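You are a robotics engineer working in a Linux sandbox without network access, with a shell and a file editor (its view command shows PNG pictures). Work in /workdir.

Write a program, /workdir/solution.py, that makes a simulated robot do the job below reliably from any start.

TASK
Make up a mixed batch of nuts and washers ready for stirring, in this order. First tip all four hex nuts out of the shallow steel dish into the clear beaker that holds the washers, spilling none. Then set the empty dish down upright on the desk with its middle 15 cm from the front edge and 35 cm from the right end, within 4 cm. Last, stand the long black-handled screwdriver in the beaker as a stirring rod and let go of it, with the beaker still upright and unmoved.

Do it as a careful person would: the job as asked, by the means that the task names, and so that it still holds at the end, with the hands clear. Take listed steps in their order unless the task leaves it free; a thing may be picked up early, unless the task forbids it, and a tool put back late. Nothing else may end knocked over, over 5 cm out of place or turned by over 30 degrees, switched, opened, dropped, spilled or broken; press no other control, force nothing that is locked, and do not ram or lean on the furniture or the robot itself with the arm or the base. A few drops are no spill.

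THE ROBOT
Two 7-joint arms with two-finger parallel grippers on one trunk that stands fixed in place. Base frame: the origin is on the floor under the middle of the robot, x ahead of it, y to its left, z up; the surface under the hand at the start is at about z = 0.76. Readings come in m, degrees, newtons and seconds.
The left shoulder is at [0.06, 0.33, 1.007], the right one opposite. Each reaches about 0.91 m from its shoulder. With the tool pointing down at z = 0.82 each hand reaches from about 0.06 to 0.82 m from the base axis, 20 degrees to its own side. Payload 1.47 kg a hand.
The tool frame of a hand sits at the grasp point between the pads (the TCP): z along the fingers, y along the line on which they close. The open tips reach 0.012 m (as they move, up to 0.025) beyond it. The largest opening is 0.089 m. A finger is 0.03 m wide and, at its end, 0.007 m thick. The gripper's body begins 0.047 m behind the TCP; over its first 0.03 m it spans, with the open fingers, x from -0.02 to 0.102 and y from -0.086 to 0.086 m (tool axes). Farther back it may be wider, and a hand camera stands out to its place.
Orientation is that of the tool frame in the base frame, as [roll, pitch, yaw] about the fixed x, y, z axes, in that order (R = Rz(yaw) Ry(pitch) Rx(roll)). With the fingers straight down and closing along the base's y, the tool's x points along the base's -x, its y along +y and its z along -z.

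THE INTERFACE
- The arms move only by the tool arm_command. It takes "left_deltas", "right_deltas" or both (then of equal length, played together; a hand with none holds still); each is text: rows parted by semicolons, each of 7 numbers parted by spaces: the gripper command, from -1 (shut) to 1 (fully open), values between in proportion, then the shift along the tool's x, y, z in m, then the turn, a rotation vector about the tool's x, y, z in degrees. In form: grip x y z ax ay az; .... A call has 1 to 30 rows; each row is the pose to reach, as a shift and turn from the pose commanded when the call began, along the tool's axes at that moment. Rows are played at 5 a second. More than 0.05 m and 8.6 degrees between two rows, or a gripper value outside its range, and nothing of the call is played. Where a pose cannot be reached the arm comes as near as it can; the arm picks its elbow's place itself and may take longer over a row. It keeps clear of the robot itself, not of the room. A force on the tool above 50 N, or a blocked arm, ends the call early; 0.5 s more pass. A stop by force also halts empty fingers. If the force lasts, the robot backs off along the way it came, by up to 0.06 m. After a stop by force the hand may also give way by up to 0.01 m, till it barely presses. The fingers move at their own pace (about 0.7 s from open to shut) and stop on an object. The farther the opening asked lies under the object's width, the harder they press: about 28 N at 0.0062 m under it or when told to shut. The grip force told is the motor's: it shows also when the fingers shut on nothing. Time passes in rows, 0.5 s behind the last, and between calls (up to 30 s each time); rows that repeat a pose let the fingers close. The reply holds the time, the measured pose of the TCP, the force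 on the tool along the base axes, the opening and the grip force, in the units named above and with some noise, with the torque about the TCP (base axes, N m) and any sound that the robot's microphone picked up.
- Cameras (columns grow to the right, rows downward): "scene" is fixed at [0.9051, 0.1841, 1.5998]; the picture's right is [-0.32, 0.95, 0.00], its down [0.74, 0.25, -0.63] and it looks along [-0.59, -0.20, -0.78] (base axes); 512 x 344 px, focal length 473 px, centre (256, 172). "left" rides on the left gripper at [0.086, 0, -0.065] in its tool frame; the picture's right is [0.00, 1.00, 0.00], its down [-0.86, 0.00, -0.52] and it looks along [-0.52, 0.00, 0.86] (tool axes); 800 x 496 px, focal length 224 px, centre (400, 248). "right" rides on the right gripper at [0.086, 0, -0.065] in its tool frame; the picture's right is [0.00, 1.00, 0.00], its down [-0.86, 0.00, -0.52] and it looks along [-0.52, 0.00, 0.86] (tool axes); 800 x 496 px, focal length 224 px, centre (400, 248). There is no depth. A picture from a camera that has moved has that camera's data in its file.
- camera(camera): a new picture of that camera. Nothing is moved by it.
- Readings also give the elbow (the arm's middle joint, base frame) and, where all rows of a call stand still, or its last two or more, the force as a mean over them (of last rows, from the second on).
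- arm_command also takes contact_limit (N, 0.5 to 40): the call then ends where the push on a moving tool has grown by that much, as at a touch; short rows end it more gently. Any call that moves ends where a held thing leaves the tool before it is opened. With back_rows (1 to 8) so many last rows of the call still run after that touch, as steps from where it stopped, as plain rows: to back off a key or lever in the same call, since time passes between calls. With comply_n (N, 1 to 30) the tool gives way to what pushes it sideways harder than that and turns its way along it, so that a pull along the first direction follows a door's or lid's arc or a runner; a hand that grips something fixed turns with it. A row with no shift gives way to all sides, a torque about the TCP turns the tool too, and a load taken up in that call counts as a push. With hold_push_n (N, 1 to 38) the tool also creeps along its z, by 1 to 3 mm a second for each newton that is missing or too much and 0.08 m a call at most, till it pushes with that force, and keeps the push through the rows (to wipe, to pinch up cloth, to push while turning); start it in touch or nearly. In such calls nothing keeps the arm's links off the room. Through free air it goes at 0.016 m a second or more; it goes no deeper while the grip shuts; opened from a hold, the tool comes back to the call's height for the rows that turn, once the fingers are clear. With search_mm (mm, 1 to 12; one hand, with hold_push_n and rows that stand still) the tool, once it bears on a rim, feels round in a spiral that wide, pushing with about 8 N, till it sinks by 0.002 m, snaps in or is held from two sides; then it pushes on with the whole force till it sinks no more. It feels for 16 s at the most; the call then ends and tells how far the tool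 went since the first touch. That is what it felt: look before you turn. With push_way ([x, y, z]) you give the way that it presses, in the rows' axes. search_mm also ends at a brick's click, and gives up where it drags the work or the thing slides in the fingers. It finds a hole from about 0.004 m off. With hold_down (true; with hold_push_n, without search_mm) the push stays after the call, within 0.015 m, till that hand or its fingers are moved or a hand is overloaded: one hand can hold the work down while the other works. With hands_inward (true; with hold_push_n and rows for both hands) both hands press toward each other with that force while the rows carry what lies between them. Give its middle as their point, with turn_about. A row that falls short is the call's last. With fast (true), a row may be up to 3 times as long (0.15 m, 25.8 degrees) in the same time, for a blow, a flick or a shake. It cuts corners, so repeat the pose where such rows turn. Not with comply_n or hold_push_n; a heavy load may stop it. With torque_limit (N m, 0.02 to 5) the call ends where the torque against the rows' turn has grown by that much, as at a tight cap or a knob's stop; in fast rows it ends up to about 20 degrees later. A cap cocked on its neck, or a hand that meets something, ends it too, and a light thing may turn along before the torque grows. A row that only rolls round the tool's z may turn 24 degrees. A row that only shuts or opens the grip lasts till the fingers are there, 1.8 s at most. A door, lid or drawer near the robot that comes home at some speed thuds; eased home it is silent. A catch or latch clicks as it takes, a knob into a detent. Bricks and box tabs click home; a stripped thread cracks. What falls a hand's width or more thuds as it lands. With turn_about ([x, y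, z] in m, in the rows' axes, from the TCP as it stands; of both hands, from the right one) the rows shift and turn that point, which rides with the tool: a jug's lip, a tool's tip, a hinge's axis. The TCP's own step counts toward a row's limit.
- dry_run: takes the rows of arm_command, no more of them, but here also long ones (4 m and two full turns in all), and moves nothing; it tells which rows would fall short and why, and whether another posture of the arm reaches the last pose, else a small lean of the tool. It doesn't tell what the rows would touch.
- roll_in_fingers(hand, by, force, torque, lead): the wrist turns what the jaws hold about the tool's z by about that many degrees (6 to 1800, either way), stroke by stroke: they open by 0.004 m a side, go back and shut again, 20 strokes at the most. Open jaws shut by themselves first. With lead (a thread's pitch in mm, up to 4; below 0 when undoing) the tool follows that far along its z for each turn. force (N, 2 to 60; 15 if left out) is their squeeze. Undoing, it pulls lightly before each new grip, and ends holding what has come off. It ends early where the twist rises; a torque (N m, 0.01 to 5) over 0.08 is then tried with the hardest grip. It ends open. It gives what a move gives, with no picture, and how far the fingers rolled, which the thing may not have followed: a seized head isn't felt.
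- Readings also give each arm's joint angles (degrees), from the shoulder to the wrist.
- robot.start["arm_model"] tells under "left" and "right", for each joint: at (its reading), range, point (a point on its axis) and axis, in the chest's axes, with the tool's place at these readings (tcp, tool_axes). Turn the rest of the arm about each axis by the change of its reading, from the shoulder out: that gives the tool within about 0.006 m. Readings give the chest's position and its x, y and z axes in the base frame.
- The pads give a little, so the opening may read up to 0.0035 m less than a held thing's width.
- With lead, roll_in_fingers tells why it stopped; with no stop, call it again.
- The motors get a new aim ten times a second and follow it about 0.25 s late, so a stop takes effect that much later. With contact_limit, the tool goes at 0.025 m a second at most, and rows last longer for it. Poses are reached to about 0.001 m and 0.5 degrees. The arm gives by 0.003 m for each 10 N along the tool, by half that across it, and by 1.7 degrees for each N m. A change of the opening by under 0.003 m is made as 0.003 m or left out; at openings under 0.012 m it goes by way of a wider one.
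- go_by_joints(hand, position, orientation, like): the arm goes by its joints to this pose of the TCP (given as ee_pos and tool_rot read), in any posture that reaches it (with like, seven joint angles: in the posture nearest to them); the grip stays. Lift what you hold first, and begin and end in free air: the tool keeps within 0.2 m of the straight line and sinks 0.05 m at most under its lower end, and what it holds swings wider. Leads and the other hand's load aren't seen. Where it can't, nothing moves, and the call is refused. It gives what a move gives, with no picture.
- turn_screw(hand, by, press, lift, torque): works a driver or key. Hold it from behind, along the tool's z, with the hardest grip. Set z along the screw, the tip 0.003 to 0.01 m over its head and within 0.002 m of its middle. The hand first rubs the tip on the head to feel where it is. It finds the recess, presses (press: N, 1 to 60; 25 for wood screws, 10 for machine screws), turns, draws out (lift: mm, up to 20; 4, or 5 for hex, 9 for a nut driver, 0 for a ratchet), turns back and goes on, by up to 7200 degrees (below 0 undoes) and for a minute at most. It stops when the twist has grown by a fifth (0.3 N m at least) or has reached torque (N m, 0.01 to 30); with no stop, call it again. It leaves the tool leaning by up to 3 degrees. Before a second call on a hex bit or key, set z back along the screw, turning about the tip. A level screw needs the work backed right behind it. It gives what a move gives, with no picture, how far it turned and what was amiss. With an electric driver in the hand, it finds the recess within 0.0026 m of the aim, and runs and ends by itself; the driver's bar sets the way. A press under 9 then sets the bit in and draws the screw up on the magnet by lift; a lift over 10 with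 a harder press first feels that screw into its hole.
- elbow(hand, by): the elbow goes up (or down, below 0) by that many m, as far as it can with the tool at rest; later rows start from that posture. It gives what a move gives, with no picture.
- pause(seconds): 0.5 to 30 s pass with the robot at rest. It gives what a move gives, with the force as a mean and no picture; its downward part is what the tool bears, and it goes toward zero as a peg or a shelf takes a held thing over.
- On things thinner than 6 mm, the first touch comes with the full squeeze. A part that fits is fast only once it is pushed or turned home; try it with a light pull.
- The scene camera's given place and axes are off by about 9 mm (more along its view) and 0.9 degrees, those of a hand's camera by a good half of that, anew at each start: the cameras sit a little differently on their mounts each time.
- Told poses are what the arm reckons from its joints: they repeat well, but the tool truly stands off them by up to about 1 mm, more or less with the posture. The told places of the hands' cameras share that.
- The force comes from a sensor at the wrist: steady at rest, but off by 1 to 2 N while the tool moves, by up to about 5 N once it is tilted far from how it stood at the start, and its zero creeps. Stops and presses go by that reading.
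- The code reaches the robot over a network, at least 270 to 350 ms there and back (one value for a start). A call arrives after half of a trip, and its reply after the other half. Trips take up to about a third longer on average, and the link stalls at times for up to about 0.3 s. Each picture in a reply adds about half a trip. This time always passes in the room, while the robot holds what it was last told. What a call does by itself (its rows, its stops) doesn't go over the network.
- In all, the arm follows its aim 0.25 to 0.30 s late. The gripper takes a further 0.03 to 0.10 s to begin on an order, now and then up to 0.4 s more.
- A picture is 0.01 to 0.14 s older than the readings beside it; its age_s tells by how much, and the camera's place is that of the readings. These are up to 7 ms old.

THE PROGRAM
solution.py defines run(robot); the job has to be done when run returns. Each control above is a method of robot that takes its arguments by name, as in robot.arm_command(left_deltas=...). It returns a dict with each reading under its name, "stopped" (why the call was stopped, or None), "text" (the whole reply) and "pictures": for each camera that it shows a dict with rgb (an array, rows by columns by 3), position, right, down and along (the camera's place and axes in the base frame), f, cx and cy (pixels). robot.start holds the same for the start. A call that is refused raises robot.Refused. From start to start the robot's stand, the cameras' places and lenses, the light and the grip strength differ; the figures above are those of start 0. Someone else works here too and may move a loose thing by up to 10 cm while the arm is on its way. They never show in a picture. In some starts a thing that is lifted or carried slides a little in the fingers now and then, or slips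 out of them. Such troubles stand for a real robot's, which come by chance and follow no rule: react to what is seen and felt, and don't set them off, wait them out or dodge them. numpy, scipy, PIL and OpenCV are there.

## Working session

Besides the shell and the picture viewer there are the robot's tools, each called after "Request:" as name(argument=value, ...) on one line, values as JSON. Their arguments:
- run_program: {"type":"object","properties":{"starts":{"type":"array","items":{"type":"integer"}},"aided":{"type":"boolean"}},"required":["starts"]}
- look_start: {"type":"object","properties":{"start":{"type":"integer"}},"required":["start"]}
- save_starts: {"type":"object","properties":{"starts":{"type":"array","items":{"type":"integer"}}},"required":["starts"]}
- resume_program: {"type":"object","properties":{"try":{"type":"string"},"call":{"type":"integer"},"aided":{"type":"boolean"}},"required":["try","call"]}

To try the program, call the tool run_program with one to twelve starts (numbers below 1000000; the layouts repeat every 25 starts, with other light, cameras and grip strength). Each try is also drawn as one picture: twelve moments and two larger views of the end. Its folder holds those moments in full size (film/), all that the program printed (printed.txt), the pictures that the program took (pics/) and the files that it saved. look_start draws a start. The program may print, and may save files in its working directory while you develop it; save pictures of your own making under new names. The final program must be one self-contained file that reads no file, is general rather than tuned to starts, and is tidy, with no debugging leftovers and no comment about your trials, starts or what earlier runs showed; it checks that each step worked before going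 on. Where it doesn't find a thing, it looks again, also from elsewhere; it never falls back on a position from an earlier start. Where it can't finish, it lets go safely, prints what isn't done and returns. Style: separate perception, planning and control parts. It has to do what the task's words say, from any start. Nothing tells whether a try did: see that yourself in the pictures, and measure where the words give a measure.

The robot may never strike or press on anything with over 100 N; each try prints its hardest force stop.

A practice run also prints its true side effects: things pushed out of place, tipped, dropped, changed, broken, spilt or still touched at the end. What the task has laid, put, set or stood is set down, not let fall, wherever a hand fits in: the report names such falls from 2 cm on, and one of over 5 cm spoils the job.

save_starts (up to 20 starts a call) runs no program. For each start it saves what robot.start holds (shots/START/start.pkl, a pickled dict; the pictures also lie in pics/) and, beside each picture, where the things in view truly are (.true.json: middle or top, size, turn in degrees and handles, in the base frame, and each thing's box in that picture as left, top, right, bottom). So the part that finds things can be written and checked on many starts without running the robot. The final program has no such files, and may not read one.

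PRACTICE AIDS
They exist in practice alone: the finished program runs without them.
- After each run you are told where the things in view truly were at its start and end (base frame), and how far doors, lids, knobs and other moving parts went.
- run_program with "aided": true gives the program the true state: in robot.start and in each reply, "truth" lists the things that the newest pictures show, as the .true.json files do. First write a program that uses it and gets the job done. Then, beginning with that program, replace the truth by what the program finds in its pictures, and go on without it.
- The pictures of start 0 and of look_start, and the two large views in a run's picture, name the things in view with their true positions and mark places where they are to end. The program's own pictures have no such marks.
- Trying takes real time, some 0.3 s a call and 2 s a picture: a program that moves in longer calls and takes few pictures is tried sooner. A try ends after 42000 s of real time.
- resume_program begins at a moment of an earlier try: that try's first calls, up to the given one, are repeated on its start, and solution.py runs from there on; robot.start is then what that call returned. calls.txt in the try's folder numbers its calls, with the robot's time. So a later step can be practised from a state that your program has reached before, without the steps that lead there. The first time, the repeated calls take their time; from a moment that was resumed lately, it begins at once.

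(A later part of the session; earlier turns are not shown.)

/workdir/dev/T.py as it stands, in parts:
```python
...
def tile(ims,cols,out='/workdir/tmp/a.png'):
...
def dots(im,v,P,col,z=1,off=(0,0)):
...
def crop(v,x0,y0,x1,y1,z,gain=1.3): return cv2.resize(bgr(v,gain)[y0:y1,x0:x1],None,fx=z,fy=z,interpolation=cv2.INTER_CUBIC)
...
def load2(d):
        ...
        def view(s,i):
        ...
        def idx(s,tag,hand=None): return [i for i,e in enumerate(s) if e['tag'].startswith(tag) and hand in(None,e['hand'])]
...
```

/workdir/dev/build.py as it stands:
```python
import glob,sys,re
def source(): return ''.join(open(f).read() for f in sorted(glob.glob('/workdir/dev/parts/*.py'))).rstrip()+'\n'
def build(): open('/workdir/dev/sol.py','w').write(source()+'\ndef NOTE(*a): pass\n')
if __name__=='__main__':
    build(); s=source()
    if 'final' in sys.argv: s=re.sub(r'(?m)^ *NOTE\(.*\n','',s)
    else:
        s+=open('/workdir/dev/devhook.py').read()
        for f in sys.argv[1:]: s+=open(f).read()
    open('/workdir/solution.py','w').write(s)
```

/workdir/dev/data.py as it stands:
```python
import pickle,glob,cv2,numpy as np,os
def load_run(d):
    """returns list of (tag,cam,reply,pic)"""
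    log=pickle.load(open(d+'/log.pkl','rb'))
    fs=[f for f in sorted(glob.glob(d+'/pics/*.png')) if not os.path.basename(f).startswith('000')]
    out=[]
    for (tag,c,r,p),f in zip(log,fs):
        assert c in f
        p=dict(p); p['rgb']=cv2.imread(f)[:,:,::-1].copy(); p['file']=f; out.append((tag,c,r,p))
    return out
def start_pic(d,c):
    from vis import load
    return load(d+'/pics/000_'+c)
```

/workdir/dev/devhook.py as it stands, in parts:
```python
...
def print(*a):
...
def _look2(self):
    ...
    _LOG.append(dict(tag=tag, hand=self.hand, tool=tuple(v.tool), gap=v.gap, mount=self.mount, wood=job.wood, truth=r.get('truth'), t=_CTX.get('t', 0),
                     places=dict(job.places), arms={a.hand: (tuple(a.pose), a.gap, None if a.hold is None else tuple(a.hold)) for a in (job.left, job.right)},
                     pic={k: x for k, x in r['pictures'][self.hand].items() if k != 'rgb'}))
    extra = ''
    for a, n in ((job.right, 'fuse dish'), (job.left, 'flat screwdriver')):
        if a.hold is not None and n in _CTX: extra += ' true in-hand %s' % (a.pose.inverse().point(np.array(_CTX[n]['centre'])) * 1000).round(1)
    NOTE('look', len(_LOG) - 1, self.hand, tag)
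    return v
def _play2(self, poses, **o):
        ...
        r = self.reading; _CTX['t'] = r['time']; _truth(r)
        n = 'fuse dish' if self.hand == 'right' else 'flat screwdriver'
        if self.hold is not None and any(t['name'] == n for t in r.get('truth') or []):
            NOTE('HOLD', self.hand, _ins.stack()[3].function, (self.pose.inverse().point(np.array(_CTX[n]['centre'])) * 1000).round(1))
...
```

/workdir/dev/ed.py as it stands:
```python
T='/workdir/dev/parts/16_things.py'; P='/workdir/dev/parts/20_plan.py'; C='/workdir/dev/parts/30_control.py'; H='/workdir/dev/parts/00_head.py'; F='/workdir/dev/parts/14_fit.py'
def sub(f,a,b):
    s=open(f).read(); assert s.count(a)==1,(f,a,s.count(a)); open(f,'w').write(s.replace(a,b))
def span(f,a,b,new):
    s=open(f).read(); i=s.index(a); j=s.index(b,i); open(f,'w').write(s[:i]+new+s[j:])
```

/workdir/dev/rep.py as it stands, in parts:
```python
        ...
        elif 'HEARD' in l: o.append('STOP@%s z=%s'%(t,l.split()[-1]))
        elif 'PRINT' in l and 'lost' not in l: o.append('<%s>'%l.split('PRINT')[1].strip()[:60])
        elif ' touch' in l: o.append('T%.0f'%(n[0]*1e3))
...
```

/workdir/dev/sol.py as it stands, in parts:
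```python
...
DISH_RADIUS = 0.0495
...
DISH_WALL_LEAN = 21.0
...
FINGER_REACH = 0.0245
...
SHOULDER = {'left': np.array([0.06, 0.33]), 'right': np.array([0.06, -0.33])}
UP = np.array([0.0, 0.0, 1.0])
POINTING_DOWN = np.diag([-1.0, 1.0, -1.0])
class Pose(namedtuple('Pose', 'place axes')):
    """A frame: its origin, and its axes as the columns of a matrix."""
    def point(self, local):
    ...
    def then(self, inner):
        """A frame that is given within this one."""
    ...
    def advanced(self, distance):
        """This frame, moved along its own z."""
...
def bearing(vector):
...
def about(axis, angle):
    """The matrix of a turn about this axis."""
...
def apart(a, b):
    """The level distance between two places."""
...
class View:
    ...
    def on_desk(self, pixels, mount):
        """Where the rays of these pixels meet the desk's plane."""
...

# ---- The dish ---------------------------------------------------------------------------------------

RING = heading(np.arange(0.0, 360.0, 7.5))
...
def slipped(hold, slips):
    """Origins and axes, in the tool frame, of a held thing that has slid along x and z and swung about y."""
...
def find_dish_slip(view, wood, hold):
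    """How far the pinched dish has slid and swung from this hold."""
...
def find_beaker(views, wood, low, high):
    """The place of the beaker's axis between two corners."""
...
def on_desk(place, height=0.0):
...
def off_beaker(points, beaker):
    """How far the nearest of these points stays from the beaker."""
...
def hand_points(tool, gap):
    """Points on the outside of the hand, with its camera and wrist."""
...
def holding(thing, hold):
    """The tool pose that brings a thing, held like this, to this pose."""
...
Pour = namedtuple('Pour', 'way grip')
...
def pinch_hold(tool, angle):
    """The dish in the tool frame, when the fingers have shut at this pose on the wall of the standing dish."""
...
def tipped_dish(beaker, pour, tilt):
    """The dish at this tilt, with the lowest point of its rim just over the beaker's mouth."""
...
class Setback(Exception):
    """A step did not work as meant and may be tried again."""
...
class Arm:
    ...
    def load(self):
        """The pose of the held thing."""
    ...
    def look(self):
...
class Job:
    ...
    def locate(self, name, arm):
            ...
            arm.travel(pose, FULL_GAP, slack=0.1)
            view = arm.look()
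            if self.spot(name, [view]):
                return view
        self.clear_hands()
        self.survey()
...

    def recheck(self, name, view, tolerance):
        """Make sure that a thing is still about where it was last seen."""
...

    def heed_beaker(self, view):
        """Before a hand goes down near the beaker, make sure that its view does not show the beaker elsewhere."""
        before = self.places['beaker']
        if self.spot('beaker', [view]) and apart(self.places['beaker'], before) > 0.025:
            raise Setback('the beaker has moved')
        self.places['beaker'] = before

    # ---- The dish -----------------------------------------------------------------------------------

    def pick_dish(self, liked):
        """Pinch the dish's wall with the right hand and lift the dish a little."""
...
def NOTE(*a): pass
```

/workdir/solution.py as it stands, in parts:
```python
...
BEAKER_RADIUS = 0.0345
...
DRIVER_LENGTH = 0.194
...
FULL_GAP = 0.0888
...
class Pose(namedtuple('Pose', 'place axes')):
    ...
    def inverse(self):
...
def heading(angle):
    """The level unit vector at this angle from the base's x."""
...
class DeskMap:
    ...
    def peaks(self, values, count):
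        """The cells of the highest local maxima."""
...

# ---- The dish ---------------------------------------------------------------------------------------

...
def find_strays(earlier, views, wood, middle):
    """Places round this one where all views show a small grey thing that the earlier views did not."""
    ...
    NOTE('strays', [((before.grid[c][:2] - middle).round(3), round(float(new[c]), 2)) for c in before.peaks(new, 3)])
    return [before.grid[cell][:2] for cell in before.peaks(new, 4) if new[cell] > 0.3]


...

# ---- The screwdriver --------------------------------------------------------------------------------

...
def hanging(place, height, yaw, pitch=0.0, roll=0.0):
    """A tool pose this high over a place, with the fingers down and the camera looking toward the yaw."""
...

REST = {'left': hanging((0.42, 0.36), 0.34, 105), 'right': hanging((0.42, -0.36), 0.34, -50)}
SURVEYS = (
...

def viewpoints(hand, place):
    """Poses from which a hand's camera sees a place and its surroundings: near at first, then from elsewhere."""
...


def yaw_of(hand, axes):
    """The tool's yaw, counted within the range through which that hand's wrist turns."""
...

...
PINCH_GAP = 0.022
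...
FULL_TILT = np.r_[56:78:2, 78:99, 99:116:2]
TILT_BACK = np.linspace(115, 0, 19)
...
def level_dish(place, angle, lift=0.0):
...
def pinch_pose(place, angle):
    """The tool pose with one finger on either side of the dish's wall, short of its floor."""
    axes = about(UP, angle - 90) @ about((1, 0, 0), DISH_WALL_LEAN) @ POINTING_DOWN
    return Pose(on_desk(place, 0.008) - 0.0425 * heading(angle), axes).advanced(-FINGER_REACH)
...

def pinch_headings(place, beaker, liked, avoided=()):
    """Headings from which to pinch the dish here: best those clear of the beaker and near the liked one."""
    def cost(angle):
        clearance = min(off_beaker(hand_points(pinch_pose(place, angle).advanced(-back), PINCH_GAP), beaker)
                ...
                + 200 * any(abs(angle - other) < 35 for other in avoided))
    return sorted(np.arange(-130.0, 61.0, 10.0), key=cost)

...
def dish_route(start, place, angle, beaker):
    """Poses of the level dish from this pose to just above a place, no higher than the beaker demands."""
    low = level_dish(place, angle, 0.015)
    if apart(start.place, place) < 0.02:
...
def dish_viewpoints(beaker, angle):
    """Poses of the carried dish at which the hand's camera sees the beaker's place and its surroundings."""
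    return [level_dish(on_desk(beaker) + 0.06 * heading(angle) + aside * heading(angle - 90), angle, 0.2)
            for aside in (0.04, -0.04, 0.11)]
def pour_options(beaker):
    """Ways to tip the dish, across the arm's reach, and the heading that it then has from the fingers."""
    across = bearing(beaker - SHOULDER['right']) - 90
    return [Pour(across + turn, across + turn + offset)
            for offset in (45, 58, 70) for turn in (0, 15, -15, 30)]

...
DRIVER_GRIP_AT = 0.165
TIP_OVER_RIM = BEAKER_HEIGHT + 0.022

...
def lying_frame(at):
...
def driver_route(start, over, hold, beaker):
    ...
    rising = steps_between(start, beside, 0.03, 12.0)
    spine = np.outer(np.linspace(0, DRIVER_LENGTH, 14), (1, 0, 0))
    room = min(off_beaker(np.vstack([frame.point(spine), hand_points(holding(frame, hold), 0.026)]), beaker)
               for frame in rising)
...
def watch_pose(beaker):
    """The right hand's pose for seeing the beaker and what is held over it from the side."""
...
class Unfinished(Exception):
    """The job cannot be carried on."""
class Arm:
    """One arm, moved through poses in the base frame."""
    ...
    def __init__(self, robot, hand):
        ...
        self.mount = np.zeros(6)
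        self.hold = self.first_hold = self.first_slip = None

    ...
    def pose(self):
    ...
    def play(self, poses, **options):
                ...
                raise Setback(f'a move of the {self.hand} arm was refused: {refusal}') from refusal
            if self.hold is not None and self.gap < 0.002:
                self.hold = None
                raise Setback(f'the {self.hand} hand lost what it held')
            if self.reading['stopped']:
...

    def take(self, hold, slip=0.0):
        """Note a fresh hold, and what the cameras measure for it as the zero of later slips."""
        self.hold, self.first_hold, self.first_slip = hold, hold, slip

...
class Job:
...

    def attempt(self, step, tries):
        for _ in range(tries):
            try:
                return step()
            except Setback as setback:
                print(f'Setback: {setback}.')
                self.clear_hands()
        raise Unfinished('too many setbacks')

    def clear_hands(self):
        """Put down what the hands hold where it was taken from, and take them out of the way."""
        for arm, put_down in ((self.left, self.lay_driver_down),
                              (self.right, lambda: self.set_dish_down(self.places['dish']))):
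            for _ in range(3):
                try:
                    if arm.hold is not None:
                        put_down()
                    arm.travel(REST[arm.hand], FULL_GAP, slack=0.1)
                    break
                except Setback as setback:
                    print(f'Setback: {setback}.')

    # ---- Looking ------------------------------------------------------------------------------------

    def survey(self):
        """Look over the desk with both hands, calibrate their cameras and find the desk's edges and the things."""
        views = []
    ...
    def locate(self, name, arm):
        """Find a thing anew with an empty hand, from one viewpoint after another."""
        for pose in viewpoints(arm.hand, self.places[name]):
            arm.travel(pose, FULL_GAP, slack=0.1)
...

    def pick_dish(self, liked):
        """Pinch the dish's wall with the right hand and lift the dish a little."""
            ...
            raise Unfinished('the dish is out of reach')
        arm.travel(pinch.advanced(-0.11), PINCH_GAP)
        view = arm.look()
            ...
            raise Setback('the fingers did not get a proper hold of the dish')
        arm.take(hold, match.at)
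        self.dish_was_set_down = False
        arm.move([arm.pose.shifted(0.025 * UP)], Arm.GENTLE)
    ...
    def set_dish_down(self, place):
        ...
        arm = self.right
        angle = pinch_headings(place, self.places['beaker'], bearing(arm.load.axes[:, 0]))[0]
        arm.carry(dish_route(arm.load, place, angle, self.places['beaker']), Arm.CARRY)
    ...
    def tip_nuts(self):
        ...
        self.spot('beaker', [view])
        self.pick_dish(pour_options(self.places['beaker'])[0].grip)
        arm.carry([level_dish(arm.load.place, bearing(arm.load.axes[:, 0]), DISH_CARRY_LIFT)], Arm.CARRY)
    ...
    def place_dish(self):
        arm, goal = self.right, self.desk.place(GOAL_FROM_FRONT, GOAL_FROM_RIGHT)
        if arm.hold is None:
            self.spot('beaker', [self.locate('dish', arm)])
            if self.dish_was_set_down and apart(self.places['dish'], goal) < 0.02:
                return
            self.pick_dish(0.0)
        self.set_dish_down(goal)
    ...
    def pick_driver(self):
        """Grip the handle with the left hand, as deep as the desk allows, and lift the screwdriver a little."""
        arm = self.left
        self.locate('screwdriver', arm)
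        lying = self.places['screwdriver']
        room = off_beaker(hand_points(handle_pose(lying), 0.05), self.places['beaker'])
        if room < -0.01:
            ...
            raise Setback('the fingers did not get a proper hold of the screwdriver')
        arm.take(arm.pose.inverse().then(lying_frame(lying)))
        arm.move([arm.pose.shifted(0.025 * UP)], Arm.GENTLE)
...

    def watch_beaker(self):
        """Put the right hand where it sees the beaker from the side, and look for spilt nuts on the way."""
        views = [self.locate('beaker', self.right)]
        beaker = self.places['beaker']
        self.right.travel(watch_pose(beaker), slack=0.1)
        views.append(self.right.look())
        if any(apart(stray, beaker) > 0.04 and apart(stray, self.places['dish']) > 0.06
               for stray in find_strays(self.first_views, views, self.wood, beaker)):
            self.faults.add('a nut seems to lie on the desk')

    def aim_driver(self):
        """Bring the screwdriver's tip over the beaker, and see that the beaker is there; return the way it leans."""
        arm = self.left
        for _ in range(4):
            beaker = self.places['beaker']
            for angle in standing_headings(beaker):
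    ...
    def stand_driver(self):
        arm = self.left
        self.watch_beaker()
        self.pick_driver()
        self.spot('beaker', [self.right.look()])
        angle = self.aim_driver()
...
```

View /workdir/tmp/a.png

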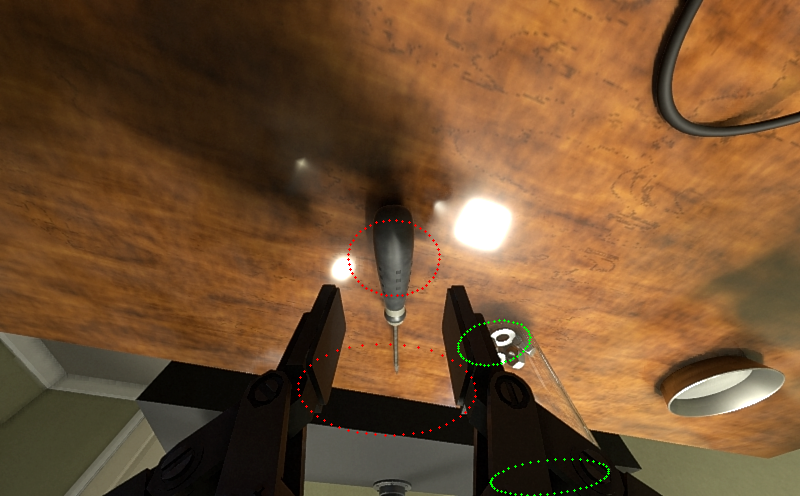

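```bash
cd /workdir/dev && python3 - <<'E'
from ed import *
span(C,"    def heed_beaker(","    # ---- The dish",'''    def heed_beaker(self, view):
        """Before a hand goes down near the beaker, make sure that this view does not plainly show it elsewhere."""
        place = self.places['beaker']
        match = find_beaker([view], self.wood, place - 0.14, place + 0.14)
        NOTE('heed', match)
        if match.score > 0.55 and apart(match.at, place) > 0.025:
            self.places['beaker'] = match.at
            raise Setback('the beaker has moved')

''')
sub(C,"""        view = arm.look()
        self.recheck('screwdriver', view, 0.012)
        self.heed_beaker(view)
""","""        self.recheck('screwdriver', arm.look(), 0.012)
        self.heed_beaker(self.right.look())
""")
E
grep -E 'HOLD right|slip|down' ../runs/011_start30/log.txt | tail -n +2 | sed -n 8,17p; cat > t_30.py <<'E'
from T import *
L=load2('/workdir/runs/011_start30'); ids=L.idx('look_at_dish'); ims=[]
hold=Pose(*L[ids[0]]['arms']['right'][2])
for i in ids[-2:]:
    v=L.view(i); m=find_dish_slip(v,L[i]['wood'],hold); print(m)
    h=Pose(*(p[0] for p in slipped(hold,m.at[None]))); im=crop(v,300,130,700,400,2)
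    dots(im,v,v.tool.then(h).point(DISH_RADIUS*RING),(0,255,0),2,(300,130)); ims.append(im)
tile(ims,2)
E
python3 t_30.py
```

```text
 97.6 HOLD right tilt_dish [ 0.9 39.4 36.4]
 97.6 slip [0.0001 0.0006 0.    ] 0.40
108.4 HOLD right tilt_dish [ 1.1 39.9 36. ]
113.2 HOLD right tilt_dish [-0.1 39.  36.6]
113.2 slip [-0.001   0.0011 -0.5   ] 0.74
119.5 HOLD right set_dish_down [ 1.4 37.6 49.7]
119.5 look 17 right look_at_dish/set_dish_down
119.5 slip [-0.0019  0.0173  2.25  ] 0.66
123.2 HOLD right place_dish [ 2.5 40.4 46.8]
123.2 down True [ 0.5206 -0.2611  0.7725]
Match(at=array([-0.001,  0.001, -0.5  ]), score=0.7397719090779623)
Match(at=array([-0.002,  0.017,  2.25 ]), score=0.6613635296821594)
```

View /workdir/tmp/a.png

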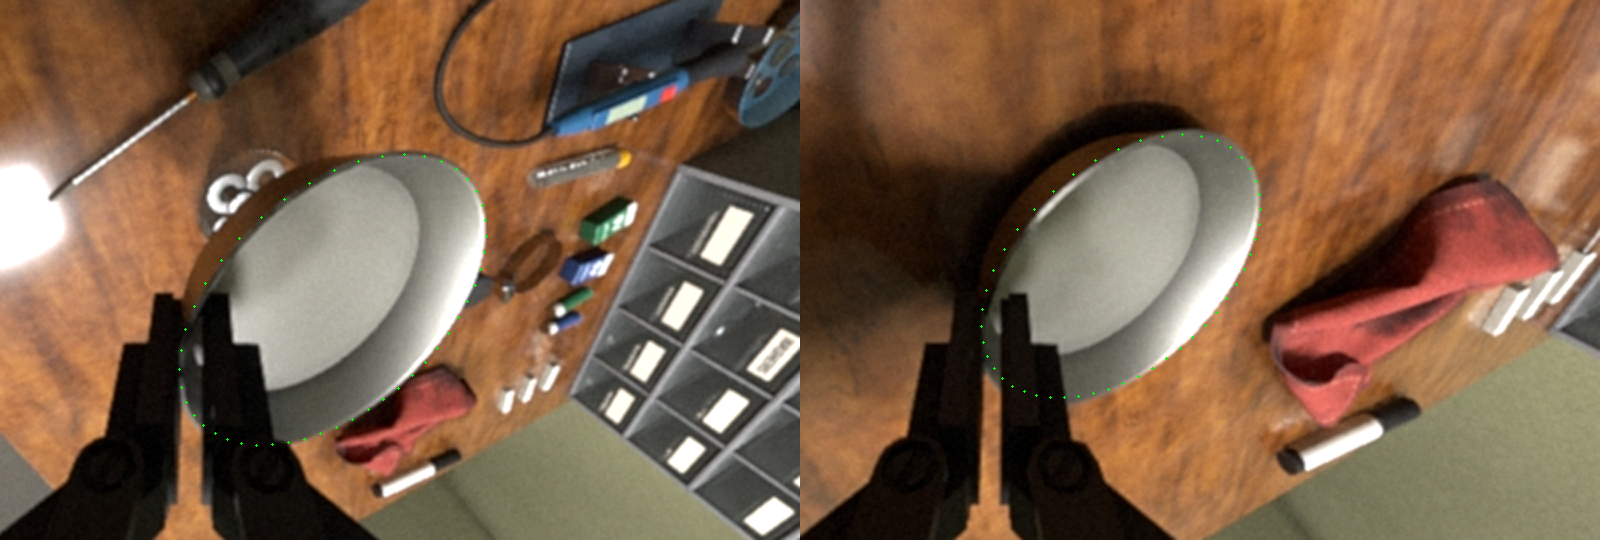

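```bash
cd /workdir/dev && python3 - <<'E'
from ed import *
sub(T,"for cell in before.peaks(new, 4) if new[cell] > 0.3]","for cell in before.peaks(new, 12) if new[cell] > 0.3]")
sub(P,"    spine = np.outer(np.linspace(0, DRIVER_LENGTH, 14), (1, 0, 0))\n","")
sub(P,"frame.point(spine)","frame.point(DRIVER_SPINE)")
sub(P,"TIP_OVER_RIM =","DRIVER_SPINE = np.outer(np.linspace(0, DRIVER_LENGTH, 14), (1, 0, 0))\nTIP_OVER_RIM =")
sub(P,"low = level_dish(place, angle, 0.015)","low = level_dish(place, angle, 0.018)")
span(C,"    def watch_beaker(","    def aim_driver(",'''    def watch_beaker(self):
        """Put the right hand where it sees the beaker from the side; return its views from above and from there."""
        above = self.locate('beaker', self.right)
        self.right.travel(watch_pose(self.places['beaker']), slack=0.1)
        return [above, self.right.look()]

    def look_for_spill(self, views):
        """Note it if something small and new lies on the desk, other than the things of the job."""
        known = [(self.places['beaker'], BEAKER_RADIUS + 0.005), (self.places['dish'], DISH_RADIUS + 0.01),
                 *((point, 0.025) for point in lying_frame(self.places['screwdriver']).point(DRIVER_SPINE))]
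        for stray in find_strays(self.first_views, views, self.wood, self.places['beaker']):
            if all(apart(stray, place) > radius for place, radius in known):
                self.faults.add('a nut seems to lie on the desk')

''')
sub(C,"""        self.watch_beaker()
        self.pick_driver()
""","""        views = self.watch_beaker()
        self.locate('screwdriver', arm)
        self.look_for_spill(views)
        self.pick_driver()
""")
sub(C,"""        arm = self.left
        self.locate('screwdriver', arm)
        lying = self.places['screwdriver']
""","""        arm, lying = self.left, self.places['screwdriver']
""")
E
cat > inj_fault.py <<'E'


# ---- injection: one forced fault, chosen by the layout ----
_S = {}
def _once(k):
    if _S.get('kind') and k in _S['kind'] and k not in _S: _S[k] = 1; print('inject', k); return True
_survey, _tilt, _carry, _lookd, _fd = Job.survey, Job.tilt_dish, Arm.carry, Job.look_at_dish, find_desk
def _survey2(self):
    _survey(self); b = self.places['beaker']
    _S['kind'] = KINDS[0 if b[0] < .545 else 1 if b[1] < .005 else 2 if b[1] > .055 else 3]
def find_desk(*a):
    if 'survey' not in _S and SURVEY: _S['survey'] = 1; return None
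    return _fd(*a)
def _tilt2(self, pour, tilts):
    if tilts is FULL_TILT and _once('spill'): self.places['beaker'] = self.places['beaker'] + 0.032 * heading(pour.way + 90)[:2]
    if tilts is FULL_TILT and _once('short'): tilts = FULL_TILT[:8]; _tilt(self, pour, tilts); _S['back'] = 1; return
    if tilts is TILT_BACK and _S.pop('back', 0): tilts = TILT_BACK[7:]
    _tilt(self, pour, tilts)
    if tilts is TILT_BACK and _once('dropdish'): self.right.set_gap(0.03); self.right.hold = None; raise Setback('dropped')
def _lookd2(self):
    v, s = _lookd(self)
    if _ins.stack()[1].function == 'aim_dish' and _once('loose'): s = 0.012
    return v, s
def _carry2(self, frames, pace, slack=0.01):
    f = _ins.stack()[1].function
    if f == 'aim_driver' and _once('dropdriver'):
        _carry(self, frames[:len(frames) // 2], pace, slack); self.set_gap(0.05); self.hold = None; raise Setback('dropped')
    _carry(self, frames, pace, slack)
    if f == 'stand_driver' and _once('layback'): raise Setback('forced')
Job.survey, Job.tilt_dish, Arm.carry, Job.look_at_dish = _survey2, _tilt2, _carry2, _lookd2
SURVEY = True
KINDS = [('spill', 'layback'), ('loose', 'dropdriver'), ('short', 'layback'), ('dropdish',)]
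E
python3 build.py inj_fault.py && python3 -c "import ast;ast.parse(open('/workdir/solution.py').read())"
```

```text
(no output)
```

Request:
run_program(starts=[33,34,35,36], aided=true)

```text
start 33: the program ran to its end; ended at 234 s after 115 calls; force stops 0; side effects: none; picture: runs/012_start33/film.png
truly, at the start (base frame, m): fuse dish middle [0.54, -0.13, 0.77], turned -90.0 degrees; lab beaker middle [0.52, 0.032, 0.807], turned -90.0 degrees; nut middle [0.527, -0.117, 0.768], turned -90.0 degrees; nut middle [0.527, -0.143, 0.768], turned -90.0 degrees; nut middle [0.553, -0.117, 0.768], turned -90.0 degrees; nut middle [0.553, -0.143, 0.768], turned -90.0 degrees; desk front top [0.45, 0.25, 0.76], turned -90.0 degrees; flat screwdriver middle [0.472, 0.17, 0.769], turned -71.0 degrees
truly, at the end (base frame, m): fuse dish middle [0.467, -0.2, 0.77], turned -125.0 degrees; lab beaker middle [0.52, 0.032, 0.807], turned -90.0 degrees; nut middle [0.766, 0.009, 0.774], turned 162.0 degrees; nut middle [0.528, 0.051, 0.773], turned 2.0 degrees; nut middle [0.613, 0.085, 0.768], turned -86.0 degrees; nut middle [0.501, 0.037, 0.77], turned -22.0 degrees; desk front top [0.45, 0.25, 0.76], turned -90.0 degrees; flat screwdriver middle [0.538, 0.033, 0.851], turned -62.0 degrees; tester switch middle [0.692, 0.319, 0.814], turned to -10.0 degrees (shut -10.0, open 10.0); fuse holder cap middle [0.692, 0.278, 0.821], turned -90.0 degrees; shop rag middle [0.658, -0.321, 0.771], its own corners [[0.685, -0.317, 0.761], [0.753, -0.374, 0.761], [0.65, -0.367, 0.771], [0.59, -0.3, 0.761]], 52% lying open; test probe middle [0.614, 0.512, 0.768], turned 108.0 degrees; test probe middle [0.64, 0.503, 0.768], turned 104.0 degrees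; fuel gauge tester middle [0.721, 0.33, 0.795], turned -90.0 degrees; marker pen middle [0.68, -0.47, 0.769], turned -10.0 degrees
truly, parts that move: tester switch turns from -10 (shut) to 10 (open) degrees: -10 at the start, -10 to -10 on the way, -10 at the end; fuel gauge needle turns from 0 (shut) to 100 (open) degrees: -0 at the start, -0 to -0 on the way, -0 at the end; monitor power key slides from 0 (shut) to 1 (open) mm: -0 at the start, -0 to -0 on the way, -0 at the end; soldering iron power key slides from 0 (shut) to 1 (open) mm: -0 at the start, -0 to -0 on the way, -0 at the end
81 inject spill
152 inject layback
152 Setback: forced.
234 Not as asked: a nut seems to lie on the desk.

start 34: the program ran to its end; ended at 283 s after 141 calls; force stops 0; side effects: none; picture: runs/012_start34/film.png
truly, at the start (base frame, m): fuse dish middle [0.59, -0.18, 0.77], turned -90.0 degrees; lab beaker middle [0.57, -0.018, 0.807], turned -90.0 degrees; nut middle [0.577, -0.167, 0.768], turned -90.0 degrees; nut middle [0.577, -0.193, 0.768], turned -90.0 degrees; nut middle [0.603, -0.167, 0.768], turned -90.0 degrees; nut middle [0.603, -0.193, 0.768], turned -90.0 degrees; desk front top [0.5, 0.2, 0.76], turned -90.0 degrees; flat screwdriver middle [0.522, 0.12, 0.769], turned -71.0 degrees
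truly, at the end (base frame, m): fuse dish middle [0.519, -0.251, 0.77], turned -116.0 degrees; lab beaker middle [0.57, -0.018, 0.807], turned -90.0 degrees; nut middle [0.554, -0.033, 0.771], turned 131.0 degrees; nut middle [0.553, -0.008, 0.775], turned -104.0 degrees; nut middle [0.574, -0.007, 0.771], turned 80.0 degrees; nut middle [0.571, -0.04, 0.768], turned -163.0 degrees; desk front top [0.5, 0.2, 0.76], turned -90.0 degrees; flat screwdriver middle [0.589, -0.015, 0.852], turned -89.0 degrees; test probe middle [0.664, 0.462, 0.768], turned 108.0 degrees; shop rag middle [0.708, -0.371, 0.771], its own corners [[0.735, -0.367, 0.761], [0.803, -0.424, 0.761], [0.7, -0.417, 0.771], [0.64, -0.35, 0.761]], 52% lying open; tester switch middle [0.742, 0.269, 0.814], turned to -10.0 degrees (shut -10.0, open 10.0); test probe middle [0.69, 0.453, 0.768], turned 104.0 degrees; fuse holder cap middle [0.742, 0.228, 0.821], turned -90.0 degrees
truly, parts that move: tester switch turns from -10 (shut) to 10 (open) degrees: -10 at the start, -10 to -10 on the way, -10 at the end; monitor power key slides from 0 (shut) to 1 (open) mm: -0 at the start, -0 to -0 on the way, -0 at the end; fuel gauge needle turns from 0 (shut) to 100 (open) degrees: -0 at the start, -0 to -0 on the way, -0 at the end; soldering iron power key slides from 0 (shut) to 1 (open) mm: -0 at the start, -0 to -0 on the way, -0 at the end
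82 inject loose
87 Setback: the dish has slid in the fingers.
208 inject dropdriver
214 Setback: dropped.

start 35: the program ran to its end; ended at 297 s after 149 calls; force stops 0; side effects: none; picture: runs/012_start35/film.png
truly, at the start (base frame, m): fuse dish middle [0.59, -0.08, 0.77], turned -90.0 degrees; lab beaker middle [0.57, 0.082, 0.807], turned -90.0 degrees; nut middle [0.577, -0.067, 0.768], turned -90.0 degrees; nut middle [0.577, -0.093, 0.768], turned -90.0 degrees; nut middle [0.603, -0.067, 0.768], turned -90.0 degrees; nut middle [0.603, -0.093, 0.768], turned -90.0 degrees; desk front top [0.5, 0.3, 0.76], turned -90.0 degrees; flat screwdriver middle [0.522, 0.22, 0.769], turned -71.0 degrees
truly, at the end (base frame, m): fuse dish middle [0.518, -0.147, 0.77], turned -116.0 degrees; lab beaker middle [0.57, 0.081, 0.807], turned -90.0 degrees; nut middle [0.561, 0.072, 0.77], turned 15.0 degrees; nut middle [0.582, 0.075, 0.772], turned 3.0 degrees; nut middle [0.561, 0.093, 0.771], turned -144.0 degrees; nut middle [0.545, 0.085, 0.774], turned 66.0 degrees; desk front top [0.5, 0.3, 0.76], turned -90.0 degrees; flat screwdriver middle [0.587, 0.087, 0.851], turned -59.0 degrees; fuse holder cap middle [0.742, 0.328, 0.821], turned -90.0 degrees; tester switch middle [0.742, 0.369, 0.814], turned to -10.0 degrees (shut -10.0, open 10.0); shop rag middle [0.708, -0.271, 0.771], its own corners [[0.735, -0.267, 0.761], [0.803, -0.324, 0.761], [0.7, -0.317, 0.771], [0.64, -0.25, 0.761]], 52% lying open; washer middle [0.559, 0.095, 0.765], turned -92.0 degrees
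truly, parts that move: tester switch turns from -10 (shut) to 10 (open) degrees: -10 at the start, -10 to -10 on the way, -10 at the end; monitor power key slides from 0 (shut) to 1 (open) mm: -0 at the start, -0 to -0 on the way, -0 at the end; fuel gauge needle turns from 0 (shut) to 100 (open) degrees: -0 at the start, -0 to -0 on the way, -0 at the end; soldering iron power key slides from 0 (shut) to 1 (open) mm: -0 at the start, -0 to -0 on the way, -0 at the end
79 inject short
86 Setback: there are still nuts in the dish.
214 inject layback
214 Setback: forced.

start 36: the program ran to its end; ended at 553 s after 260 calls; force stops 0; side effects: fuse dish tipped; fuse dish was dropped, not set down; picture: runs/012_start36/film.png
truly, at the start (base frame, m): fuse dish middle [0.59, -0.13, 0.77], turned -90.0 degrees; lab beaker middle [0.57, 0.032, 0.807], turned -90.0 degrees; nut middle [0.577, -0.117, 0.768], turned -90.0 degrees; nut middle [0.577, -0.143, 0.768], turned -90.0 degrees; nut middle [0.603, -0.117, 0.768], turned -90.0 degrees; nut middle [0.603, -0.143, 0.768], turned -90.0 degrees; desk front top [0.5, 0.25, 0.76], turned -90.0 degrees; flat screwdriver middle [0.522, 0.17, 0.769], turned -71.0 degrees
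truly, at the end (base frame, m): fuse dish middle [0.542, 0.062, 0.809], turned -139.0 degrees; lab beaker middle [0.57, 0.031, 0.807], turned -90.0 degrees; nut middle [0.569, 0.008, 0.768], turned 67.0 degrees; nut middle [0.592, 0.028, 0.772], turned -152.0 degrees; nut middle [0.589, 0.013, 0.772], turned 56.0 degrees; desk front top [0.5, 0.25, 0.76], turned -90.0 degrees; flat screwdriver middle [0.522, 0.17, 0.769], turned -71.0 degrees; tester switch middle [0.742, 0.319, 0.814], turned to -10.0 degrees (shut -10.0, open 10.0); fuse holder cap middle [0.742, 0.278, 0.821], turned -90.0 degrees; shop rag middle [0.708, -0.321, 0.771], its own corners [[0.735, -0.317, 0.761], [0.803, -0.374, 0.761], [0.7, -0.367, 0.771], [0.64, -0.3, 0.761]], 52% lying open; test probe middle [0.664, 0.512, 0.768], turned 108.0 degrees
truly, parts that move: tester switch turns from -10 (shut) to 10 (open) degrees: -10 at the start, -10 to -10 on the way, -10 at the end; fuel gauge needle turns from 0 (shut) to 100 (open) degrees: -0 at the start, -0 to -0 on the way, -0 at the end; soldering iron power key slides from 0 (shut) to 1 (open) mm: -0 at the start, -0 to -0 on the way, -0 at the end; monitor power key slides from 0 (shut) to 1 (open) mm: -0 at the start, -0 to -0 on the way, -0 at the end
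77 Setback: the dish has slid in the fingers.
153 inject dropdish
154 Setback: dropped.
233 Setback: the desk or a thing on it was not found.
311 Setback: the desk or a thing on it was not found.
388 Setback: the desk or a thing on it was not found.
466 Setback: the desk or a thing on it was not found.
543 Setback: the desk or a thing on it was not found.
549 Giving up: too many setbacks. Not done: tip the nuts into the beaker; set the dish down at its place; stand the screwdriver in the beaker.
```

```bash
cd /workdir/dev && python3 rep.py 012 | cut -c1-250; grep -h 'strays' ../runs/012_start33/log.txt | cut -c1-200; grep -h 'HOLD' ../runs/012_start36/log.txt | head -5; grep -h 'spot screw' ../runs/012_start34/log.txt
```

```text
33 P65 2 2 3 4 <inject spill> 3 3 D S-1/1(0.61) S-1/1(0.52) <inject layback> <Setback: forced.> S-2/1(0.62) S-1/1(0.59) S-2/2(0.41) T2 E0.55/0.56 <Not as asked: a nut seems to lie on the desk.>
34 P66 2 2 3 5 <inject loose> <Setback: the dish has slid in the fingers.> 3 D P131 1 2 1 5 2 2 D S-1/1(0.63) <inject dropdriver> STOP@214.6 z=0.9413] <Setback: dropped.> S-2/1(0.58) S-1/2(0.47) S-1/-0(0.29) T15 E0.56/0.54
35 P63 1 1 2 5 <inject short> 7 <Setback: there are still nuts in the dish.> 6 D P127 1 2 7 9 8 6 D S0/-0(0.64) S-1/0(0.54) <inject layback> <Setback: forced.> S0/-1(0.60) S-0/7(0.55) S1/7(0.42) T6 E0.56/0.55
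36 P66 1 1 10 <Setback: the dish has slid in the fingers.> 18 D P121 1 1 2 2 <inject dropdish> <Setback: dropped.> <Setback: the desk or a thing on it was not found.> <Setback: the desk or a thing on it was not found.> <Setback: the desk or a thing o
126.1 strays [(array([-0.08, -0.2 ]), 0.44), (array([0.097, 0.058]), 0.43), (array([-0.032, -0.2  ]), 0.36)]
183.2 strays [(array([-0.08, -0.2 ]), 0.45), (array([-0.032, -0.2  ]), 0.41), (array([0.1  , 0.055]), 0.24)]
 68.3 HOLD right tip_nuts [-0.  39.3 36.4]
 71.2 HOLD right _carry2 [ 0.1 39.1 35.9]
 77.3 HOLD right _carry2 [ 0.9 39.7 44.2]
 85.0 HOLD right _carry2 [ 1.4 38.4 49.4]
 91.0 HOLD right <lambda> [ 1.8 40.1 46.9]
 41.7 spot screwdriver [ 0.5688  0.1344 16.75  ] 0.66
192.0 spot screwdriver [ 0.5664  0.1341 16.5   ] 0.67
196.8 spot screwdriver [ 0.5614  0.1321 16.5   ] 0.61
233.4 spot screwdriver [ 0.5462  0.0798 13.75  ] 0.56
238.2 spot screwdriver [ 0.5443  0.0795 14.5   ] 0.59
```

View /workdir/runs/010_start108/film.png

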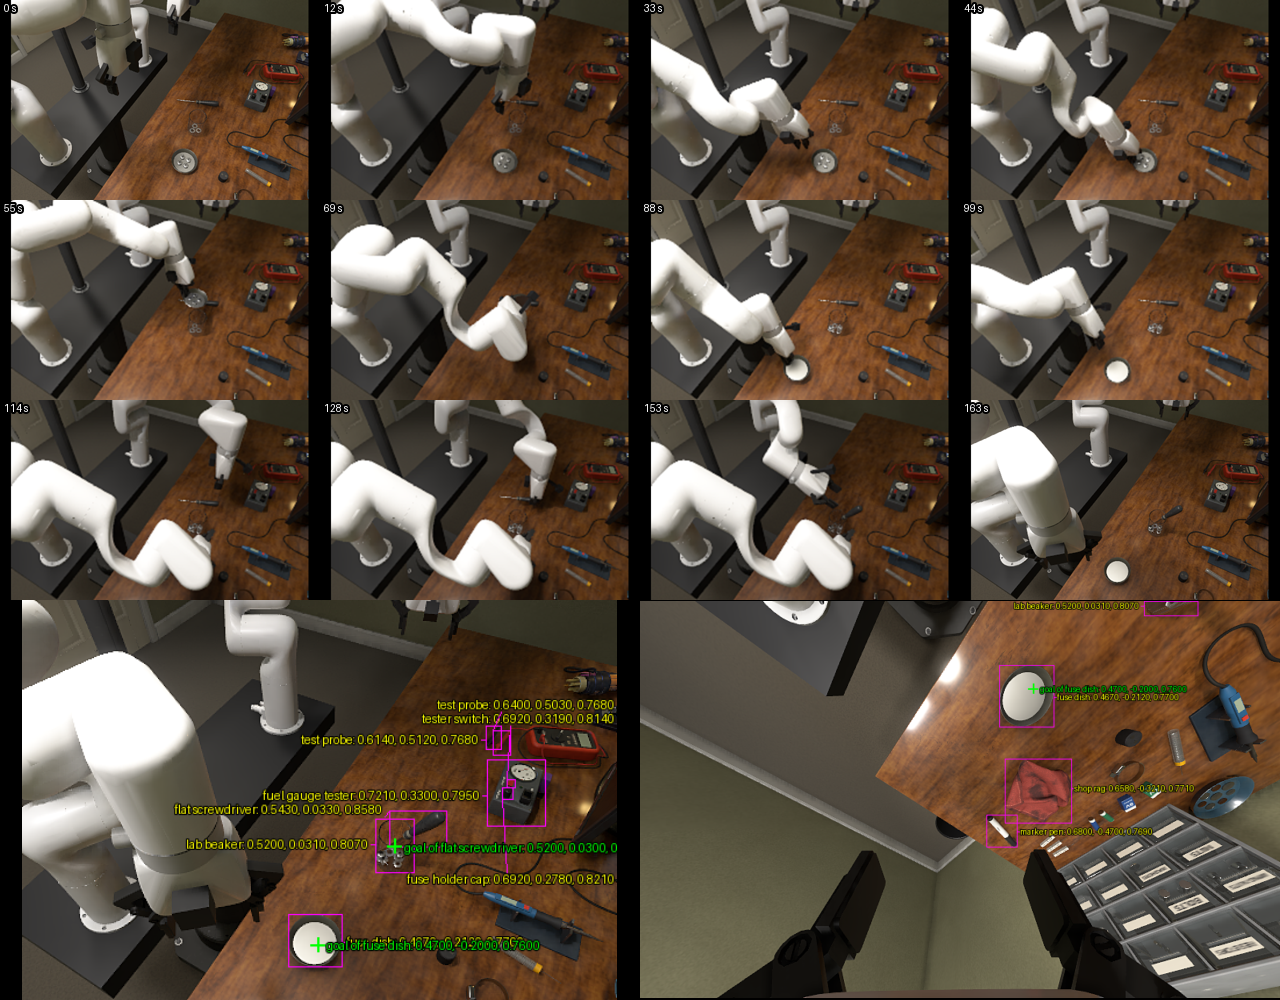

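```bash
cd /workdir/dev && cat > t_m.py <<'E'
from T import *
b=np.array([.57,.03]); 
def pinchL(place,angle):
    axes = about(UP, angle + 90) @ about((1, 0, 0), -DISH_WALL_LEAN) @ POINTING_DOWN
    return Pose(on_desk(place, 0.008) - 0.0425 * heading(angle), axes).advanced(-FINGER_REACH)
t=pinchL((.59,-.13),0.); hold=pinch_hold(t,0.); print(t.axes[:,2],t.axes[:,0],hold.place)
for turn in (0,15,30):
    way=bearing(b-SHOULDER['left'])+90+turn; p=Pour(way,way-45); print(p)
    for tilt in (0,55,90,115):
        f=tipped_dish(b,p,tilt); tool=holding(f,hold)
        print('  ',tilt,'dish',f.place-on_desk(b),'tcp',tool.place-on_desk(b),'back.27',tool.advanced(-.27).place-on_desk(b),'clear %.3f'%off_beaker(hand_points(tool,.006),b))
E
python3 t_m.py; python3 - <<'E'
import json,glob
seen={}
for f in glob.glob('/workdir/shots/0/*.true.json')+glob.glob('/workdir/start0/pics/*.true.json')+glob.glob('/workdir/pics/*.true.json')[:0]:
    d=json.load(open(f)); d=d if isinstance(d,list) else d.get('things',d)
    for t in d:
        if 'centre' in t: seen[t['name']]=(t['centre'],t.get('size'))
for k,v in seen.items(): print(k,*v)
E
```

```text
[ 0.358 -0.    -0.934] [-0. -1.  0.] [-0.    -0.044  0.029]
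Pour(way=59.53445508054012, grip=14.53445508054012)
   0 dish [-0.029 -0.05   0.142] tcp [-0.079 -0.062  0.154] back.27 [-0.172 -0.087  0.406] clear 0.041
   55 dish [-0.018 -0.031  0.152] tcp [-0.055 -0.023  0.188] back.27 [-0.029  0.156  0.389] clear 0.059
   90 dish [-0.004 -0.007  0.145] tcp [-0.029  0.022  0.182] back.27 [0.04  0.274 0.25 ] clear 0.044
   115 dish [0.007 0.011 0.141] tcp [-0.011  0.052  0.169] back.27 [0.06  0.309 0.124] clear 0.040
Pour(way=74.53445508054011, grip=29.534455080540113)
   0 dish [-0.015 -0.055  0.142] tcp [-0.06  -0.081  0.154] back.27 [-0.144 -0.128  0.406] clear 0.041
   55 dish [-0.01  -0.035  0.152] tcp [-0.048 -0.036  0.188] back.27 [-0.069  0.143  0.389] clear 0.059
   90 dish [-0.002 -0.008  0.145] tcp [-0.034  0.013  0.182] back.27 [-0.033  0.275  0.25 ] clear 0.044
   115 dish [0.003 0.012 0.141] tcp [-0.025  0.047  0.169] back.27 [-0.022  0.314  0.124] clear 0.040
Pour(way=89.53445508054011, grip=44.53445508054011)
   0 dish [-0.    -0.057  0.142] tcp [-0.037 -0.093  0.154] back.27 [-0.106 -0.161  0.406] clear 0.041
   55 dish [-0.    -0.036  0.152] tcp [-0.037 -0.047  0.188] back.27 [-0.104  0.121  0.389] clear 0.059
   90 dish [-0.    -0.008  0.145] tcp [-0.036  0.004  0.182] back.27 [-0.103  0.257  0.25 ] clear 0.044
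   115 dish [0.    0.013 0.141] tcp [-0.036  0.039  0.169] back.27 [-0.102  0.297  0.124] clear 0.040
```

```bash
cd /workdir/dev && rm -rf parts_right && cp -r parts parts_right && python3 - <<'E'
from ed import *
sub(P,"'right': hanging((0.42, -0.36), 0.34, -50)}","'right': hanging((0.36, -0.52), 0.34, -60)}")
span(P,"def viewpoints(","def yaw_of(",'''VIEW_YAWS = {('left', 'dish'): (60, 100, 20, 80, 10), ('left', 'beaker'): (60, 100, 20, 80, 10),
             ('left', 'screwdriver'): (195, 130, 170, 100, 60), ('right', 'beaker'): (-40, -100, -20, -70, -10)}


def viewpoints(hand, name, place):
    """Poses from which a hand's camera sees a thing's place and surroundings: near at first, then from elsewhere."""
    shifts = ((0, 0), (0, 0), (-0.08, 0), (0, 0.12), (0, -0.12))
    for yaw, height, shift in zip(VIEW_YAWS[hand, name], (0.22, 0.26, 0.32, 0.32, 0.32), shifts):
        reach = np.asarray(place[:2]) + shift + 0.03 * heading(yaw)[:2] - SHOULDER[hand]
        yield hanging(SHOULDER[hand] + reach * min(1.0, 0.64 / np.linalg.norm(reach)), height, yaw)


''')
sub(P,"""-80))},
)


VIEW""","""-80))},
)
VIEW""")
sub(P,"about(UP, angle - 90) @ about((1, 0, 0), DISH_WALL_LEAN)","about(UP, angle + 90) @ about((1, 0, 0), -DISH_WALL_LEAN)")
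sub(P,'''def pinch_headings(place, beaker, liked, avoided=()):
    """Headings from which to pinch the dish here: best those clear of the beaker and near the liked one."""
''','''def pinch_headings(place, beaker, avoided):
    """Headings from which to pinch the dish here: best those that are clear of the beaker and easy on the arm."""
    liked = bearing(place - SHOULDER['left']) + 45

''')
sub(P,"np.arange(-130.0, 61.0, 10.0)","np.arange(-90.0, 111.0, 10.0)")
sub(P,"aside * heading(angle - 90)","aside * heading(angle + 90)")
sub(P,"""    across = bearing(beaker - SHOULDER['right']) - 90
    return [Pour(across + turn, across + turn + offset)
            for offset in (45, 58, 70) for turn in (0, 15, -15, 30)]""","""    ways = bearing(beaker - SHOULDER['left']) + np.array([110, 120, 100, 90])
    return [Pour(way, way - offset) for offset in (45, 58, 70) for way in ways]""")
s=open(C).read()
i=s.index("    # ---- The dish ----"); j=s.index("    # ---- The screwdriver ----")
s=s[:i]+s[i:j].replace('self.right','self.left').replace('right hand','left hand')+s[j:]
open(C,'w').write(s)
sub(C,"viewpoints(arm.hand, self.places[name])","viewpoints(arm.hand, name, self.places[name])")
span(C,"    def pick_dish(","        arm.travel(pinch.advanced(-0.11)",'''    def pinch_heading(self, place):
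        """The best heading at which the arm reaches the wall of the dish standing at this place."""
        for angle in pinch_headings(place, self.places['beaker'], self.bad_pinches):
            pinch = pinch_pose(place, angle)
            if self.left.reaches([pinch.advanced(-0.11), pinch]):
                return angle
        raise Setback("the dish's place is out of reach")

    def pick_dish(self):
        """Pinch the dish's wall and lift the dish a little."""
        arm = self.left
        angle = self.pinch_heading(self.places['dish'])
''')
sub(C,"arm.travel(pinch.advanced(-0.11), PINCH_GAP)","arm.travel(pinch_pose(self.places['dish'], angle).advanced(-0.11), PINCH_GAP)")
sub(C,"angle = pinch_headings(place, self.places['beaker'], bearing(arm.load.axes[:, 0]))[0]","angle = self.pinch_heading(place)")
sub(C,"self.pick_dish(pour_options(self.places['beaker'])[0].grip)","self.pick_dish()")
sub(C,"self.pick_dish(0.0)","self.pick_dish()")
sub(C,"        arm.take(hold, match.at)\n","        arm.take('dish', hold, match.at)\n")
sub(C,"arm.take(arm.pose.inverse()","arm.take('screwdriver', arm.pose.inverse()")
sub(C,"def take(self, hold, slip=0.0):","def take(self, name, hold, slip=0.0):")
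sub(C,"self.hold, self.first_hold, self.first_slip = hold, hold, slip","self.held, self.hold, self.first_hold, self.first_slip = name, hold, hold, slip")
sub(C,"self.hold = self.first_hold = self.first_slip = None","self.held = self.hold = self.first_hold = self.first_slip = None")
sub(C,"""            if self.hold is not None and self.gap < 0.002:
                self.hold = None
                raise Setback(f'the {self.hand} hand lost what it held')""","""            if self.held and self.gap < 0.002:
                lost, self.held = self.held, None
                raise Setback(f'the {lost} slipped out of the fingers')""")
sub(C,"""        self.hold = None
        self.set_gap(gap)""","""        self.held = None
        self.set_gap(gap)""")
sub(C,"        if arm.hold is None:\n","        if not arm.held:\n")
span(C,"    def attempt(","    # ---- Looking",'''    def attempt(self, step, tries):
        for _ in range(tries):
            try:
                return step()
            except Setback as setback:
                print(f'Setback: {setback}.')
            self.clear_hands()
            if self.left.held:
                raise Unfinished(f'the {self.left.held} could not be put down')
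        raise Unfinished('too many setbacks')

    def clear_hands(self):
        """Put down what is held where it was taken from, and take both hands out of the way."""
        for arm in (self.left, self.right):
            for _ in range(3):
                try:
                    if arm.held == 'dish':
                        self.set_dish_down(self.places['dish'])
                    elif arm.held == 'screwdriver':
                        self.lay_driver_down()
                    arm.travel(REST[arm.hand], FULL_GAP, slack=0.1)
                    break
                except Setback as setback:
                    print(f'Setback: {setback}.')

''')
sub(C,"""        arm = self.left
        views = self.watch_beaker()
""","""        arm = self.left
        arm.travel(REST[arm.hand], FULL_GAP, slack=0.1)
        views = self.watch_beaker()
""")
D='/workdir/dev/devhook.py'
sub(D,"None if a.hold is None else tuple(a.hold)","tuple(a.hold) if a.held else None")
span(D,"    extra = ''","    NOTE('look'","")
sub(D,"n = 'fuse dish' if self.hand == 'right' else 'flat screwdriver'","n = 'fuse dish' if self.held == 'dish' else 'flat screwdriver'")
sub(D,"if self.hold is not None and any","if self.held and any")
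sub('/workdir/dev/rep.py',"'lost' not in l","'slipped out' not in l")
E
grep -n "hold is" parts/*; python3 build.py && python3 -c "import ast;ast.parse(open('/workdir/solution.py').read())"
```

```text
(no output)
```

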